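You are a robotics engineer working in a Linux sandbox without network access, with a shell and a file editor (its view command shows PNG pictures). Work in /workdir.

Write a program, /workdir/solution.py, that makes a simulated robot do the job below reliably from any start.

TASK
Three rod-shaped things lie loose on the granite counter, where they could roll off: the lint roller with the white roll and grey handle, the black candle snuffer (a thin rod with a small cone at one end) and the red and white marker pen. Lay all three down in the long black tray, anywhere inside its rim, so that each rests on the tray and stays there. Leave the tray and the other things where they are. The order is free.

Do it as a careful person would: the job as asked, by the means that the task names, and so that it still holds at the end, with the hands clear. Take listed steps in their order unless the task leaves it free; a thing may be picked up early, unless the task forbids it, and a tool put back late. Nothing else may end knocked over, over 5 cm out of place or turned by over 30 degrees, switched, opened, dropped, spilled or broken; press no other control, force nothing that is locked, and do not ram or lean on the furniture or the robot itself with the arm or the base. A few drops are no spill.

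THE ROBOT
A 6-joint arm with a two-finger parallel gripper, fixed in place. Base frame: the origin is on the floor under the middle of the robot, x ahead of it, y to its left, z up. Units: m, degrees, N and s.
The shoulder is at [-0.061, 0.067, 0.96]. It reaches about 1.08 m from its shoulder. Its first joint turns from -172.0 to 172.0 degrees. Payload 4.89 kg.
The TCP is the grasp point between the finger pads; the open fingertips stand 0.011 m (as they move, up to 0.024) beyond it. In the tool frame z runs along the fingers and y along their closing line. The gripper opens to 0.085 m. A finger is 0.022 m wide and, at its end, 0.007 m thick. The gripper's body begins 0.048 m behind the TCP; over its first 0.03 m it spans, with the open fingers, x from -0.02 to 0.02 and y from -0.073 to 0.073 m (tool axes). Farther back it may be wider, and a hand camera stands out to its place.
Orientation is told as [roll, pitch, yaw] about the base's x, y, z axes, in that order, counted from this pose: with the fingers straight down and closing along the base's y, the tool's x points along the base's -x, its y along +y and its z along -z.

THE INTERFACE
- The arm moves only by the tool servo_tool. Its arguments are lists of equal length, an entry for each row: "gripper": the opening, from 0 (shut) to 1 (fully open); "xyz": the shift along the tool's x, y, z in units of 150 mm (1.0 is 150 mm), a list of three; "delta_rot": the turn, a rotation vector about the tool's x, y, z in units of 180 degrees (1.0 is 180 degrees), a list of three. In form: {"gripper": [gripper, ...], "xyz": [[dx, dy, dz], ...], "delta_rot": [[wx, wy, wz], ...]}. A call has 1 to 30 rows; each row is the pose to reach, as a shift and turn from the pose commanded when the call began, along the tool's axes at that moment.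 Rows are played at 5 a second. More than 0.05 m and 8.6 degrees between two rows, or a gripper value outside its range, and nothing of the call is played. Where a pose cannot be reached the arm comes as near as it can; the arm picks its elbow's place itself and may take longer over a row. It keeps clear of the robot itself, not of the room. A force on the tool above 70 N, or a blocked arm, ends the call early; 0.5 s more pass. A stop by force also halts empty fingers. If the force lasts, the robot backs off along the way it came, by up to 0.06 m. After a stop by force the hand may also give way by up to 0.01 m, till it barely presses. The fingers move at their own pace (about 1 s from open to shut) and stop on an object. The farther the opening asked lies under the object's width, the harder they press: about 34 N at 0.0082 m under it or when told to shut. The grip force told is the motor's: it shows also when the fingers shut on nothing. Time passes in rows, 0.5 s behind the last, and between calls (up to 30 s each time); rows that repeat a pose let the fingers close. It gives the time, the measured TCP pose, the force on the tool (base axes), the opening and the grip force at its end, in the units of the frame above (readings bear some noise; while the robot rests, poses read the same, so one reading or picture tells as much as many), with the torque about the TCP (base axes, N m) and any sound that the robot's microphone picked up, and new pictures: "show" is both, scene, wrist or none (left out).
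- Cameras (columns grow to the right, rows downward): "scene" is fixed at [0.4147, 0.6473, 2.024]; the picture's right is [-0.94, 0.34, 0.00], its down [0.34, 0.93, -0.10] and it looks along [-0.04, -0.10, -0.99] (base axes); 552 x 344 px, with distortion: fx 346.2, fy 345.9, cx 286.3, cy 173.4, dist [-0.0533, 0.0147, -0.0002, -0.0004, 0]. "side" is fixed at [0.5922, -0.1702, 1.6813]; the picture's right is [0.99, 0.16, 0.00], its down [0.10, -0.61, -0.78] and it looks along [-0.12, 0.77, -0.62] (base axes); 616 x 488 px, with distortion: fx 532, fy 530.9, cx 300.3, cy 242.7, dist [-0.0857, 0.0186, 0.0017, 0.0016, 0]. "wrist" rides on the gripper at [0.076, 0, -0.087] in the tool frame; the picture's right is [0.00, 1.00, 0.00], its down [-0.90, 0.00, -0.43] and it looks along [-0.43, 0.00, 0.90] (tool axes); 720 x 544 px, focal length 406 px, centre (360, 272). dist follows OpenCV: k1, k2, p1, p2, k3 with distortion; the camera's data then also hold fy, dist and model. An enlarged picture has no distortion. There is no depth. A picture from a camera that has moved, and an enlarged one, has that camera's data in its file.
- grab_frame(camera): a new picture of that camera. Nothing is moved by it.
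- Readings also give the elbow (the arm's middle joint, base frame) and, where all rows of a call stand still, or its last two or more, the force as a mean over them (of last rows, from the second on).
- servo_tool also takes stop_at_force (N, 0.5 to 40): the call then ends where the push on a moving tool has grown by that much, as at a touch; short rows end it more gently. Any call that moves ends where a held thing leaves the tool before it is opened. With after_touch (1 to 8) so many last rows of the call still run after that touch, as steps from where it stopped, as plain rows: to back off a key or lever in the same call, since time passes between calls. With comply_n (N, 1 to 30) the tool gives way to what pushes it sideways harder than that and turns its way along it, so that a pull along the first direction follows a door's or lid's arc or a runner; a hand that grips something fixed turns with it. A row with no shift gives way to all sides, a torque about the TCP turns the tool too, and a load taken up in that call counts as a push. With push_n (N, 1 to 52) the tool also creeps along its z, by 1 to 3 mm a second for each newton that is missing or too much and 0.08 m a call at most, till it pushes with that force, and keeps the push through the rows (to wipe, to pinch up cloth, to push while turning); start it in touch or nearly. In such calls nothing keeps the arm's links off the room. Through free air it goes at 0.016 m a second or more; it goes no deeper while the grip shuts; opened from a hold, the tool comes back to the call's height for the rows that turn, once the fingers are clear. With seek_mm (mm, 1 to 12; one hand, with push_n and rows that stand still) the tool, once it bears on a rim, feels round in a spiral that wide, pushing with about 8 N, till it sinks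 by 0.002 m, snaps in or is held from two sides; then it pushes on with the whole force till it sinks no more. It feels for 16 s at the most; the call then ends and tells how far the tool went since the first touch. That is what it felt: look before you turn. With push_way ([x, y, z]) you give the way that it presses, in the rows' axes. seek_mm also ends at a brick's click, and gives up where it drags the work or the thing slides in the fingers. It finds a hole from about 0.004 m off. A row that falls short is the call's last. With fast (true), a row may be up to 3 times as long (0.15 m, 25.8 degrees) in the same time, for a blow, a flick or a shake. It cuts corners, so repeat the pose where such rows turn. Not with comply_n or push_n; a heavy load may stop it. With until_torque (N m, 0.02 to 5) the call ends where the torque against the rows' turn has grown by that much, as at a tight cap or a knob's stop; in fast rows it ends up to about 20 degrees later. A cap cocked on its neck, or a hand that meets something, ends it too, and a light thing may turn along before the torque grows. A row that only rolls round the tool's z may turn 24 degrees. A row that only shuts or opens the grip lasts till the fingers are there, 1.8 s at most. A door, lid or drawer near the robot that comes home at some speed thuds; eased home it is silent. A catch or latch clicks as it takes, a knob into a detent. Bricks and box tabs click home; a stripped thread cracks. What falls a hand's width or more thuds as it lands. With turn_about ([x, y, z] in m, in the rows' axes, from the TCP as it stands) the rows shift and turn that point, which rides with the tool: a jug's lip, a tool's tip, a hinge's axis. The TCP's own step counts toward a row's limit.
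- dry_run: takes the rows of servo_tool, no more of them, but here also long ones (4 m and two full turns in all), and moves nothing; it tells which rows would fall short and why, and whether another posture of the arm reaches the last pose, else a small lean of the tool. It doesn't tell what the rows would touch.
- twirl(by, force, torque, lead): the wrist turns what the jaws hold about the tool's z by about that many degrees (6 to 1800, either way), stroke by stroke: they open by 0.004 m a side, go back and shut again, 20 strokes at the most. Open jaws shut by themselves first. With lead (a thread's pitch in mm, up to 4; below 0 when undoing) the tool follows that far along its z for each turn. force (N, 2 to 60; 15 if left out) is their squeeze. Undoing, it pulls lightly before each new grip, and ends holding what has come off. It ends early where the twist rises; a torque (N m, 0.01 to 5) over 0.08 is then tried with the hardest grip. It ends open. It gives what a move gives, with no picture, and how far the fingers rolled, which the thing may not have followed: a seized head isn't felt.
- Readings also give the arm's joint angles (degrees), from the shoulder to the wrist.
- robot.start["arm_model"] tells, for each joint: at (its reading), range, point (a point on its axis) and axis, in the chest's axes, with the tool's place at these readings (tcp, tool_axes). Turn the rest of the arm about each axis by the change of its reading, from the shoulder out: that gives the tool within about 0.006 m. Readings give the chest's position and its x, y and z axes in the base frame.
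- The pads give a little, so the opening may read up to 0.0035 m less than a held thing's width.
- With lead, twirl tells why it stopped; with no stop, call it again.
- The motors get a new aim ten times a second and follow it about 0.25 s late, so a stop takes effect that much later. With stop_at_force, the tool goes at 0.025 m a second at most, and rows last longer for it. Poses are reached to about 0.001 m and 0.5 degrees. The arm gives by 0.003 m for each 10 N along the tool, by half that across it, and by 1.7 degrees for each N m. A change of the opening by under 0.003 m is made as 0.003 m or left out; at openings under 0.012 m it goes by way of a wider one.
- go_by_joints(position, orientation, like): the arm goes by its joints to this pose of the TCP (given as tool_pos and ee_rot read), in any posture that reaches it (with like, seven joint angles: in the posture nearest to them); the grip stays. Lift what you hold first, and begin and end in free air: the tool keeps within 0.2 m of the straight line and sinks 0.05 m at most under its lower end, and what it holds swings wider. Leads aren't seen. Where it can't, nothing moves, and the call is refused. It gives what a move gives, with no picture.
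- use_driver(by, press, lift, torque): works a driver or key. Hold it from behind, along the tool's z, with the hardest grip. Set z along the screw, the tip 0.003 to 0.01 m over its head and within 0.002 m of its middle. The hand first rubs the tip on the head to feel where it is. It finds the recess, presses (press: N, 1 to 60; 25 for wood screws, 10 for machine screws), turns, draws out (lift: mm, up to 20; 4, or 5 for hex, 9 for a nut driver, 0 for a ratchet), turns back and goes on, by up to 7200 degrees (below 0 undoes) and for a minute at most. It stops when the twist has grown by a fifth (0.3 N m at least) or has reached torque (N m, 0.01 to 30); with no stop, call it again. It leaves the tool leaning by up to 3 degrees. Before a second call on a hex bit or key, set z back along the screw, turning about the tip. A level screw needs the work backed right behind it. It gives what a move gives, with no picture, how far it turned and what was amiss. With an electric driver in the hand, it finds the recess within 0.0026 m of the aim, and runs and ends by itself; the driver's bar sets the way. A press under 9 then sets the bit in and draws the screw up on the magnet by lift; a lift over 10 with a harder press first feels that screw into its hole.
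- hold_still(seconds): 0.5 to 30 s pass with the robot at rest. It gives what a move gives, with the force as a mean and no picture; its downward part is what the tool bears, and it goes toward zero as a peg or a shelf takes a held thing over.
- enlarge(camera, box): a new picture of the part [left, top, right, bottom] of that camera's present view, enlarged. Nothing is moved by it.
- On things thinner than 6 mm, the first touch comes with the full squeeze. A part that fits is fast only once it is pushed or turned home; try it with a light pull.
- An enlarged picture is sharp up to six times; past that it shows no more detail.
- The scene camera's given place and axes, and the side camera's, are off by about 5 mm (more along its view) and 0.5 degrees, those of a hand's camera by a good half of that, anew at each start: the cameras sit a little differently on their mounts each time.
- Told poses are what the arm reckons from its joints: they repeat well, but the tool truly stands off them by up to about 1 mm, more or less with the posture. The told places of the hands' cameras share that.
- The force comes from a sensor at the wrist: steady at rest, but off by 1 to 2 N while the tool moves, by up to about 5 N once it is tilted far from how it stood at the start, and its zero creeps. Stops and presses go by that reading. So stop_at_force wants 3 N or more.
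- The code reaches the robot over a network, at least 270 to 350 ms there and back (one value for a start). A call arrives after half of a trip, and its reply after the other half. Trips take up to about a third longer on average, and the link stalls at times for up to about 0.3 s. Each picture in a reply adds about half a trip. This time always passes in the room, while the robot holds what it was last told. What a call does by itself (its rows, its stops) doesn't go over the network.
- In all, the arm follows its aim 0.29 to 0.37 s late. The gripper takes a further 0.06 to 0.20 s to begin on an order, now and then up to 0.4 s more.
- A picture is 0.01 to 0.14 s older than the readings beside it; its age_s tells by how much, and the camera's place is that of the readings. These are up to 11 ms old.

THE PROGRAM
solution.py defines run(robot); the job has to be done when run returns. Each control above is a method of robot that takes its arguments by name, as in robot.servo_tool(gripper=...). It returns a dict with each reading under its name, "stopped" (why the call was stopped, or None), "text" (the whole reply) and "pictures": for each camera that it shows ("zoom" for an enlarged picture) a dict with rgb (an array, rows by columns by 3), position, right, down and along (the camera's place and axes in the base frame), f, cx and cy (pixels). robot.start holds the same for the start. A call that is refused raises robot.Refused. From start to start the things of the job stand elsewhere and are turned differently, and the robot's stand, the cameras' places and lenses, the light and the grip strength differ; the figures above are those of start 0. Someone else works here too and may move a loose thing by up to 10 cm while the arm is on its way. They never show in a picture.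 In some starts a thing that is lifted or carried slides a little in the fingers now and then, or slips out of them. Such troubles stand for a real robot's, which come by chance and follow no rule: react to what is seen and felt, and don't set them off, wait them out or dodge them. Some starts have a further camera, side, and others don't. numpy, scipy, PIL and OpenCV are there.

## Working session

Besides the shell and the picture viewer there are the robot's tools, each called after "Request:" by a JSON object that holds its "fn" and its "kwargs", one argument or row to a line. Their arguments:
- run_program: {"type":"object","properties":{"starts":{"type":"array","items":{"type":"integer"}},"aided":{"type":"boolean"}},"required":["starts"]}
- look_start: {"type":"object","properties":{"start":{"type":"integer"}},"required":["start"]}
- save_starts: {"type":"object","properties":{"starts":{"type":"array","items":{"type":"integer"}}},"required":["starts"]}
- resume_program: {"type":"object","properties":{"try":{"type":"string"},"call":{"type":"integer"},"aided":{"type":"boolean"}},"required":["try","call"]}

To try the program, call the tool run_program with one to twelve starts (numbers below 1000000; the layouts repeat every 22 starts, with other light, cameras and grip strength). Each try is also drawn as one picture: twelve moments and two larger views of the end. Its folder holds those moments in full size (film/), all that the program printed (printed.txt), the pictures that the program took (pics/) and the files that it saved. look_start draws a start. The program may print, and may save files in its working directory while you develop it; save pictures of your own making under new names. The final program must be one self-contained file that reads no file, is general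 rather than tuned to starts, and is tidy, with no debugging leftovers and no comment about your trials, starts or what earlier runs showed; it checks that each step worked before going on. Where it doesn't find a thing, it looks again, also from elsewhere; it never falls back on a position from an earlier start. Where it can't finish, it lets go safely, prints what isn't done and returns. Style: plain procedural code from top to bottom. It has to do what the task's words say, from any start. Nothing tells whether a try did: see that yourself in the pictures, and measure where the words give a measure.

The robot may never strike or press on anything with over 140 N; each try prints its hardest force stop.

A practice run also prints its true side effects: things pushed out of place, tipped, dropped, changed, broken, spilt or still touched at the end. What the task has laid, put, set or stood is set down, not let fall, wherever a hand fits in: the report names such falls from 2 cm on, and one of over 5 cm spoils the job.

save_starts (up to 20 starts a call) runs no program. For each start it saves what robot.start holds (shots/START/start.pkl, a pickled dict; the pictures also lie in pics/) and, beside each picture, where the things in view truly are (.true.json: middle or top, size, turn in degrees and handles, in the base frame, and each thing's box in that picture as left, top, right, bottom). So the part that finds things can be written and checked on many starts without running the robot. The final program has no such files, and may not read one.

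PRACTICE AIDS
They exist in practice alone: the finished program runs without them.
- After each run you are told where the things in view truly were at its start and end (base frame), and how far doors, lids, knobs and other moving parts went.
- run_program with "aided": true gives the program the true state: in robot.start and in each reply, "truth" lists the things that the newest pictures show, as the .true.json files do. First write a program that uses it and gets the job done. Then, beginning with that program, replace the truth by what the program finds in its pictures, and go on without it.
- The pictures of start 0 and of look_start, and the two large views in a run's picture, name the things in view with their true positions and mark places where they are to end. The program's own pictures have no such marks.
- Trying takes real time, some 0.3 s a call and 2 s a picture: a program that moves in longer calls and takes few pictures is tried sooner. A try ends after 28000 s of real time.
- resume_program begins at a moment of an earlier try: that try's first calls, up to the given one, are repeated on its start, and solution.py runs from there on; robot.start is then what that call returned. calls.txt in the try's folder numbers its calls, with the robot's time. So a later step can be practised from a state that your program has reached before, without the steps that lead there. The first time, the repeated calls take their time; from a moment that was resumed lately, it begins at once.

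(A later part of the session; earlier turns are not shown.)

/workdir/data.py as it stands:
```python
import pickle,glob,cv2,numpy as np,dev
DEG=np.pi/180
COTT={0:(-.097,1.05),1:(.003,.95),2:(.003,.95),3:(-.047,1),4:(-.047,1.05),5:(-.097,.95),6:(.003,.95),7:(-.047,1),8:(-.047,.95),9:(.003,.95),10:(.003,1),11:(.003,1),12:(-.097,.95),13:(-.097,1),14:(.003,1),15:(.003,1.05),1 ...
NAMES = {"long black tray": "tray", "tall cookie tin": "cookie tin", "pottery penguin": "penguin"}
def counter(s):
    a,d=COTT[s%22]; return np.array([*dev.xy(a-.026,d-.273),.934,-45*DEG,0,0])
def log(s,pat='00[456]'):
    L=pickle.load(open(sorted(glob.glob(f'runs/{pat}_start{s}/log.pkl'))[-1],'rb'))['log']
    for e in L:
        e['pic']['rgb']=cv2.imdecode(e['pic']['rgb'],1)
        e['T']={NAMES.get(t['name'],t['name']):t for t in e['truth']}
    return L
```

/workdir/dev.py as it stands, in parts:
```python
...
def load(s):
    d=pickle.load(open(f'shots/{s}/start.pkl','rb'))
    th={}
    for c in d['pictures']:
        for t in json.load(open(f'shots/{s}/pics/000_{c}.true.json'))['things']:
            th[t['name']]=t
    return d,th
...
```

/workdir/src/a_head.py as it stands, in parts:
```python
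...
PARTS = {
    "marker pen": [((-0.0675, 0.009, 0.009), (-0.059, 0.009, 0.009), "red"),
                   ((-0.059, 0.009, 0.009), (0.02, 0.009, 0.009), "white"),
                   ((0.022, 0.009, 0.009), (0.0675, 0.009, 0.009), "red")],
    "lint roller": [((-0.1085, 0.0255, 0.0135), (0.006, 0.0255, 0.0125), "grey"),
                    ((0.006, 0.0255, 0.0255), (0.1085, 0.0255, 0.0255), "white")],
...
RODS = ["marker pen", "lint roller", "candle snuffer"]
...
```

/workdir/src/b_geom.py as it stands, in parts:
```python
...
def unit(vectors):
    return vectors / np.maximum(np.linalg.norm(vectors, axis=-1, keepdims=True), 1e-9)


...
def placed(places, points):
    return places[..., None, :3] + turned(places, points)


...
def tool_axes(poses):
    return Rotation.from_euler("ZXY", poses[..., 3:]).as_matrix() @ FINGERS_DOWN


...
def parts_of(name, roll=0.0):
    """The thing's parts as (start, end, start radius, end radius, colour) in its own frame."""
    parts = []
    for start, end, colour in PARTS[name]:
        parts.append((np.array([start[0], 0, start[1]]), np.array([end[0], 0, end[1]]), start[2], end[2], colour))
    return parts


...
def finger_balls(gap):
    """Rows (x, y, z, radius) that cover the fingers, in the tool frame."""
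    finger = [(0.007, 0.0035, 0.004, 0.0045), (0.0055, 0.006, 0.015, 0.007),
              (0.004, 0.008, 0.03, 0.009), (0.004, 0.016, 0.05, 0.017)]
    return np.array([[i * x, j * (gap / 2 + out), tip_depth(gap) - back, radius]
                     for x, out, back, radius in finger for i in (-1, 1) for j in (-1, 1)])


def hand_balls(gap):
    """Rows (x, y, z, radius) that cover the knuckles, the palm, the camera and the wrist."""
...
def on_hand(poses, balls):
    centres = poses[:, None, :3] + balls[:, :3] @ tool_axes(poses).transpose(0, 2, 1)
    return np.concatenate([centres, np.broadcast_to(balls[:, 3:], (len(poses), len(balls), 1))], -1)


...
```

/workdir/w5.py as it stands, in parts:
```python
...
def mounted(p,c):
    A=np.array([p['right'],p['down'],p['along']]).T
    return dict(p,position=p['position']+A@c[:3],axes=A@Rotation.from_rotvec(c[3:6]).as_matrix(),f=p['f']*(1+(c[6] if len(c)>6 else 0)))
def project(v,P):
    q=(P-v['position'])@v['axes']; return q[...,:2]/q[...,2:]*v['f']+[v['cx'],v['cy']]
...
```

```bash
cd /workdir && cat > w6.py <<'E'
exec(open('w5.py').read().split("if __name__")[0])
C=pickle.load(open('v/cal.pkl','rb'))
from collections import defaultdict
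S=defaultdict(list)
def feats(rgb):
    q=np.log(cv2.GaussianBlur(rgb.astype(np.float32),(0,0),1)+2); return np.stack([q[...,1],q[...,0]-q[...,1],q[...,1]-q[...,2]],-1)
rng=np.random.default_rng(0)
for s in range(22):
    L=data.log(s); c=data.counter(s); G=[]
    for k,e in enumerate(L):
        if e['tag'].split()[0] not in('survey','hover','laid','round'): continue
        v=mounted(e['pic'],C[s]); F=feats(v['rgb'])
        def samp(P):
            uv=project(v,P); ok=(uv[:,0]>0)&(uv[:,0]<719)&(uv[:,1]>0)&(uv[:,1]<320); uv=uv[ok].round().astype(int); return F[uv[:,1],uv[:,0]]
        g=samp(placed(c,np.c_[rng.uniform(-.2,.25,3000),rng.uniform(.15,.25,3000),np.zeros(3000)]))
        if k==0: g0=np.median(g,0); print(s,g0,np.exp(g0[0]))
        S['granite '+e['tag'].split()[0]].append(g[:300]-g0)
        S['cabinet'].append(samp(placed(c,np.c_[rng.uniform(-.2,.5,50),np.full(50,.02),rng.uniform(-.3,-.1,50)]))-g0)
        if k<3: S['post'].append(samp(placed(c,np.c_[rng.uniform(.28,.32,50),np.full(50,.204),rng.uniform(0,.1,50)]))-g0)
        for n,t in e['T'].items():
            if n not in PARTS and n!='tray': continue
            pl=np.array([*t['centre'][:2],.934 if t['foot_top_z'][0]<.936 else .938,t['yaw']*DEG,0])
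            if n=='tray':
                if k<3:
                    S['tray floor'].append(samp(placed(pl,np.c_[rng.uniform(-.17,.17,100),rng.uniform(-.03,.03,100),np.full(100,.004)]))-g0)
                    S['tray rim'].append(samp(placed(pl,np.c_[rng.uniform(-.17,.17,100),rng.choice([-.056,.056],100),np.full(100,.02)]))-g0)
                continue
            intray='tray' in e['T'] and n in RODS and t['centre'][2]>{'marker pen':.945,'lint roller':.962,'candle snuffer':.958}[n]
            for i,(a,b,r0,r1,col) in enumerate(parts_of(n)):
                sh=rng.uniform(.1,.9,40)[:,None]; P=a+sh*(b-a); 
                if n in RODS: P[:,1]+=rng.uniform(-.7,.7,40)*min(r0,r1)
                S[f'{n[:6]} {i} {col}'+(' T' if intray else '')].append(samp(placed(pl,P))-g0)
for k in sorted(S):
    a=np.vstack(S[k])
    if len(a): print(f'{k:22s}{len(a):7d}',*[np.percentile(a[:,i],[5,25,50,75,95]) for i in range(3)])
E
python w6.py
```

```text
0 [3.89 0.47 0.69] 49.034527
1 [3.64 0.49 0.77] 38.10801
2 [3.83 0.47 0.75] 46.065002
3 [3.47 0.51 0.59] 32.140583
4 [3.87 0.47 0.71] 48.17831
5 [3.9  0.51 0.74] 49.257626
6 [3.87 0.52 0.75] 48.042717
7 [3.95 0.52 0.73] 51.992744
8 [3.89 0.49 0.71] 48.76112
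9 [3.66 0.53 0.82] 38.8535
10 [3.85 0.56 0.75] 47.077633
11 [3.69 0.52 0.77] 39.847622
12 [3.76 0.48 0.73] 42.837124
13 [3.71 0.49 0.76] 40.79893
14 [3.77 0.49 0.74] 43.237198
15 [3.79 0.52 0.78] 44.212936
16 [3.88 0.49 0.72] 48.280247
17 [3.85 0.51 0.59] 47.198875
18 [3.74 0.56 0.83] 42.06722
19 [3.87 0.46 0.74] 47.94512
20 [3.95 0.46 0.71] 52.149727
21 [3.92 0.46 0.7 ] 50.3508
cabinet                 10069 [-0.6   0.5   0.87  1.03  1.23] [-0.28 -0.05  0.06  0.1   0.16] [-0.52 -0.17  0.16  0.23  0.33]
candle 0 black           3378 [-0.71 -0.36  0.03  0.3   0.48] [-0.43 -0.38 -0.34 -0.23 -0.03] [-0.64 -0.57 -0.53 -0.43 -0.22]
candle 0 black T         1075 [-1.2  -0.81 -0.45 -0.26  0.41] [-0.43 -0.3  -0.22 -0.06  0.08] [-0.7  -0.58 -0.47 -0.29  0.01]
candle 1 black           4978 [-1.58 -0.71 -0.45 -0.25  0.12] [-0.3  -0.17 -0.07  0.03  0.38] [-0.5  -0.35 -0.21 -0.06  0.11]
candle 1 black T         1456 [-1.42 -0.95 -0.63 -0.29  0.15] [-0.37 -0.28 -0.16 -0.    0.32] [-0.65 -0.55 -0.42 -0.24  0.13]
candle 2 black           5623 [-1.53 -0.75 -0.54 -0.34  0.02] [-0.27 -0.17 -0.08  0.02  0.3 ] [-0.52 -0.35 -0.22 -0.07  0.11]
candle 2 black T         1320 [-1.63 -0.95 -0.59 -0.31  0.13] [-0.38 -0.28 -0.15  0.    0.32] [-0.67 -0.54 -0.39 -0.23  0.03]
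candle 3 black           5983 [-1.85 -0.58 -0.18  0.04  0.27] [-0.42 -0.36 -0.32 -0.24  0.32] [-0.7  -0.61 -0.53 -0.46 -0.1 ]
candle 3 black T         1400 [-1.92 -0.7  -0.25  0.09  0.41] [-0.45 -0.38 -0.34 -0.18  0.46] [-0.72 -0.64 -0.56 -0.44  0.24]
cookie 0 green             46 [-1.01 -0.22  0.05  0.09  0.12] [-0.72 -0.68 -0.62 -0.48  1.4 ] [-0.54 -0.02  0.02  0.03  0.1 ]
granite hover           19718 [-0.55 -0.07  0.2   0.46  1.39] [-0.4  -0.06 -0.    0.05  0.16] [-0.63 -0.11 -0.    0.09  0.29]
granite laid            12429 [-0.73 -0.24  0.04  0.28  0.79] [-0.27 -0.02  0.03  0.09  0.23] [-0.52 -0.05  0.03  0.14  0.39]
granite round           43200 [-0.52 -0.08  0.17  0.36  0.84] [-0.29 -0.03  0.01  0.05  0.14] [-0.47 -0.08 -0.02  0.06  0.23]
granite survey          19800 [-0.66 -0.2   0.09  0.33  1.41] [-0.41 -0.06  0.01  0.06  0.17] [-0.64 -0.12 -0.01  0.08  0.27]
lint r 0 grey            1716 [0.23 0.63 0.75 0.88 1.08] [-0.44 -0.39 -0.36 -0.33 -0.24] [-0.7  -0.65 -0.62 -0.58 -0.49]
lint r 0 grey T          2535 [0.31 0.82 1.03 1.19 1.37] [-0.49 -0.44 -0.39 -0.33 -0.2 ] [-0.76 -0.71 -0.66 -0.6  -0.39]
lint r 1 white           4000 [1.04 1.31 1.43 1.55 1.66] [-0.49 -0.43 -0.4  -0.37 -0.31] [-0.71 -0.65 -0.62 -0.59 -0.47]
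lint r 1 white T         2540 [0.87 1.43 1.59 1.68 1.82] [-0.51 -0.46 -0.42 -0.37 -0.21] [-0.74 -0.7  -0.65 -0.59 -0.39]
marker 0 red             3961 [-0.43 -0.07  0.11  0.35  1.11] [-0.23  0.42  0.56  0.68  0.8 ] [-0.65 -0.57 -0.5  -0.42 -0.3 ]
marker 0 red T           4342 [-0.7  -0.08  0.31  0.83  1.47] [-0.37 -0.15  0.41  0.62  0.9 ] [-0.7  -0.62 -0.53 -0.43 -0.14]
marker 1 white           4516 [0.91 1.19 1.32 1.44 1.59] [-0.45 -0.4  -0.36 -0.33 -0.18] [-0.69 -0.65 -0.61 -0.57 -0.45]
marker 1 white T         4519 [0.51 1.1  1.36 1.49 1.6 ] [-0.46 -0.42 -0.37 -0.28 -0.07] [-0.7  -0.66 -0.62 -0.51 -0.32]
marker 2 red             3967 [-0.59 -0.34 -0.12  0.2   0.57] [0.32 0.61 0.78 0.87 0.96] [-0.7  -0.55 -0.47 -0.39 -0.25]
marker 2 red T           3918 [-0.64 -0.09  0.13  0.31  0.75] [0.09 0.53 0.64 0.77 1.01] [-0.75 -0.59 -0.53 -0.38 -0.02]
pengui 0 black           3354 [0.03 1.34 1.52 1.62 1.76] [-0.5  -0.46 -0.43 -0.4  -0.33] [-0.76 -0.67 -0.6  -0.57 -0.52]
pengui 1 black            158 [-0.76  0.13  0.71  1.38  1.54] [-0.55 -0.43 -0.36 -0.25  0.11] [-0.83 -0.69 -0.6  -0.56 -0.43]
post                      393 [-0.81 -0.41  0.12  0.67  1.22] [-0.49 -0.4  -0.25 -0.01  0.75] [-0.79 -0.67 -0.57 -0.35  0.16]
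tray floor               4348 [-0.9  -0.74 -0.63 -0.51 -0.35] [-0.13 -0.07 -0.02  0.03  0.1 ] [-0.35 -0.24 -0.14 -0.05  0.09]
tray rim                 4022 [-1.56 -1.11 -0.56  0.43  0.71] [-0.55 -0.52 -0.13  0.08  0.27] [-0.84 -0.79 -0.44 -0.17  0.18]
```

```bash
cd /workdir && cat > w7.py <<'E'
import data,cv2,numpy as np,sys
rows=[]
for s,k in [tuple(map(int,a.split(':'))) for a in sys.argv[1:]]:
    L=data.log(s); rgb=L[k]['pic']['rgb'][:400]; print(L[k]['tag'])
    q=np.log(cv2.GaussianBlur(rgb.astype(np.float32),(0,0),1)+4)
    g=lambda a,lo,hi: cv2.cvtColor(np.clip((a-lo)/(hi-lo)*255,0,255).astype(np.uint8),cv2.COLOR_GRAY2BGR)
    rows.append(np.hstack([(255*(rgb[...,::-1]/255)**.6).astype(np.uint8),g(q[...,0],2.3,5),g(q[...,0]-q[...,2],0,1.5)]))
cv2.imwrite('v/a.png',cv2.resize(np.vstack(rows),None,fx=.9,fy=.9,interpolation=cv2.INTER_AREA))
E
python w7.py 12:1 12:-2 13:-3 13:-8
```

```text
survey
round
laid candle snuffer
hover candle snuffer
```

View /workdir/v/a.png

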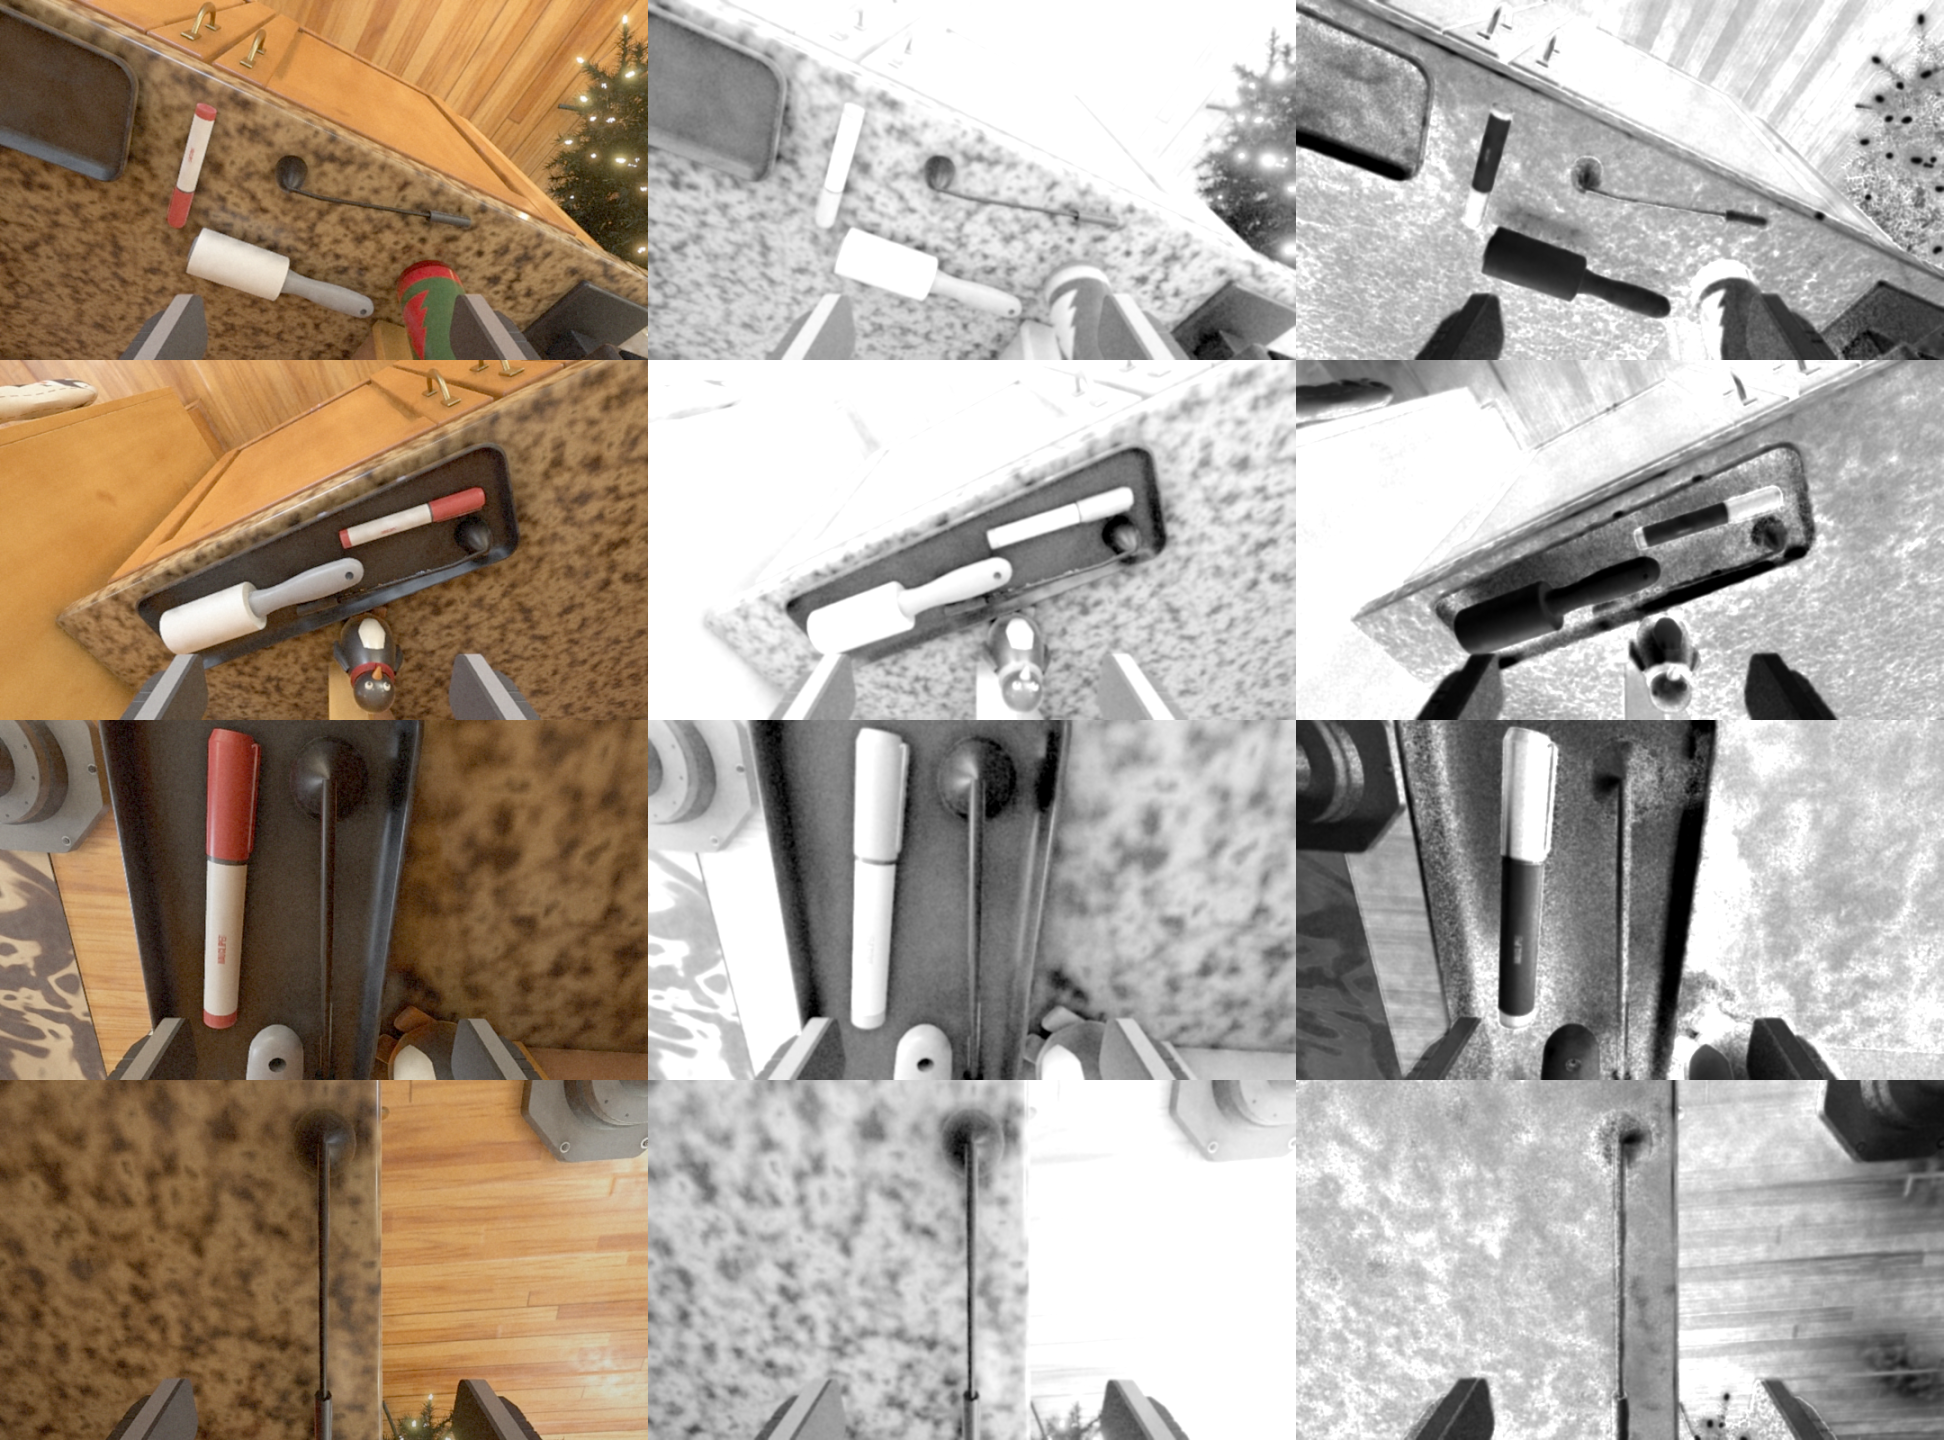

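```bash
cd /workdir && cat > w8.py <<'E'
exec(''.join(open(f'src/{f}.py').read() for f in ('a_head','b_geom')))
import data
np.set_printoptions(precision=1,suppress=True,linewidth=200)
for s in range(22):
    L=data.log(s); ref=None
    for e in L:
        tag,_,n=e['tag'].partition(' ')
        if tag in('shut','above','touch') and n in e['T'] and e['gap']>0.002:
            t=e['T'][n]; A=tool_axes(e['pose']); q=(np.array(t['centre'])-e['pose'][:3])@A*1000
            h=(t['foot_top_z'][1]-t['foot_top_z'][0])*1000
            if tag=='shut': ref=q
            elif abs(q-ref).max()>2.5: print(s,tag,n,q-ref,'h',round(h),'tilt',t['tilt'])
E
python w8.py
```

```text
3 above candle snuffer [ 6.2  0.3 -8.4] h 51 tilt 2
3 touch candle snuffer [ 5.4  0.1 -9.1] h 47 tilt 1
14 above candle snuffer [ 4.2  0.2 -0.7] h 60 tilt 4
14 touch candle snuffer [ 4.  -0.2 -0.1] h 47 tilt 0
16 above candle snuffer [ 2.4 -0.1  4.9] h 62 tilt 4
16 touch candle snuffer [ 2.5 -0.4  6.4] h 47 tilt 0
18 above lint roller [-0.3 -0.6  3.1] h 58 tilt 2
18 touch lint roller [ 0.1 -0.8  3.6] h 54 tilt 1
19 touch lint roller [ 0.  -0.9  3. ] h 69 tilt 70
21 above lint roller [0.7 0.3 3.2] h 62 tilt 3
21 touch lint roller [0.3 0.8 2.6] h 62 tilt 3
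21 above candle snuffer [-1.7  0.2 -6.4] h 59 tilt 4
21 touch candle snuffer [-2.   0.2 -7. ] h 58 tilt 3
```

```bash
cd /workdir && cp -r src src_v1 && cat > w9.py <<'E'
exec(open('w5.py').read().split("if __name__")[0])
C=pickle.load(open('v/cal.pkl','rb'))
def show(s,k):
    L=data.log(s); e=L[k]; v=mounted(e['pic'],C[s]); im=(255*(v['rgb'][...,::-1]/255)**.6).astype(np.uint8).copy()
    im=cv2.resize(im,None,fx=1.33,fy=1.33,interpolation=cv2.INTER_CUBIC)
    def line(P,col=(255,255,0)):
        P=np.linspace(P[0],P[1],30); P=P[(P-v['position'])@v['axes'][:,2]>.03]
        for u in (project(v,P)+.5)*1.33-.5: cv2.circle(im,tuple(np.round(u).astype(int).tolist()),1,col,-1)
    c=data.counter(s)[:5]
    for a,b in [((-.6,0,0),(.584,0,0)),((.584,0,0),(.584,.204,0)),((.271,.204,0),(.331,.204,0)),((-.271,.204,0),(-.331,.204,0)),((.524,.204,0),(.584,.204,0)),((-.27,.509,0),(.27,.509,0))]+[((x,.204,0),(x,.204,.3)) for x in(-.331,-.271,.271,.331,.524)]+[((x,.204,0),(x,.509,0)) for x in(-.271,.271)]: line(placed(c,[a,b]))
    t=e['T'].get('tray')
    if t:
        p=np.array([*t['centre'][:2],.934,t['yaw']*DEG,0]); q=placed(p,[[i*.2,j*.06,.022] for i,j in((1,1),(1,-1),(-1,-1),(-1,1),(1,1))])
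        for i in range(4): line(q[i:i+2],(0,255,0))
    for n in PARTS:
        if n in e['T']:
            t=e['T'][n]; p=np.array([*t['centre'][:2],.934 if t['foot_top_z'][0]<.936 else .938,t['yaw']*DEG,0])
            for a,b,r0,r1,_ in parts_of(n):
                A,B=placed(p,[a,b]); o=unit(np.cross(B-A,A-v['position']))
                for sg in(-1,1): line([A+sg*r0*o,B+sg*r1*o],(255,0,255))
    for b in on_hand(e['pose'][None],np.vstack([finger_balls(e['gap']),hand_balls(e['gap'])[:5]]))[0]:
        z=(b[:3]-v['position'])@v['axes'][:,2]
        if z>.02: cv2.circle(im,tuple((project(v,b[:3])*1.33).astype(int).tolist()),int(b[3]*406*1.33/z),(0,255,255),1)
    return im
import sys
ims=[show(*map(int,a.split(':'))) for a in sys.argv[1:]]
cv2.imwrite('v/a.png',np.vstack([np.hstack(ims[i:i+2]) for i in range(0,len(ims),2)]))
E
python w9.py 11:0 11:1 5:2 4:-8
```

```text
(no output)
```

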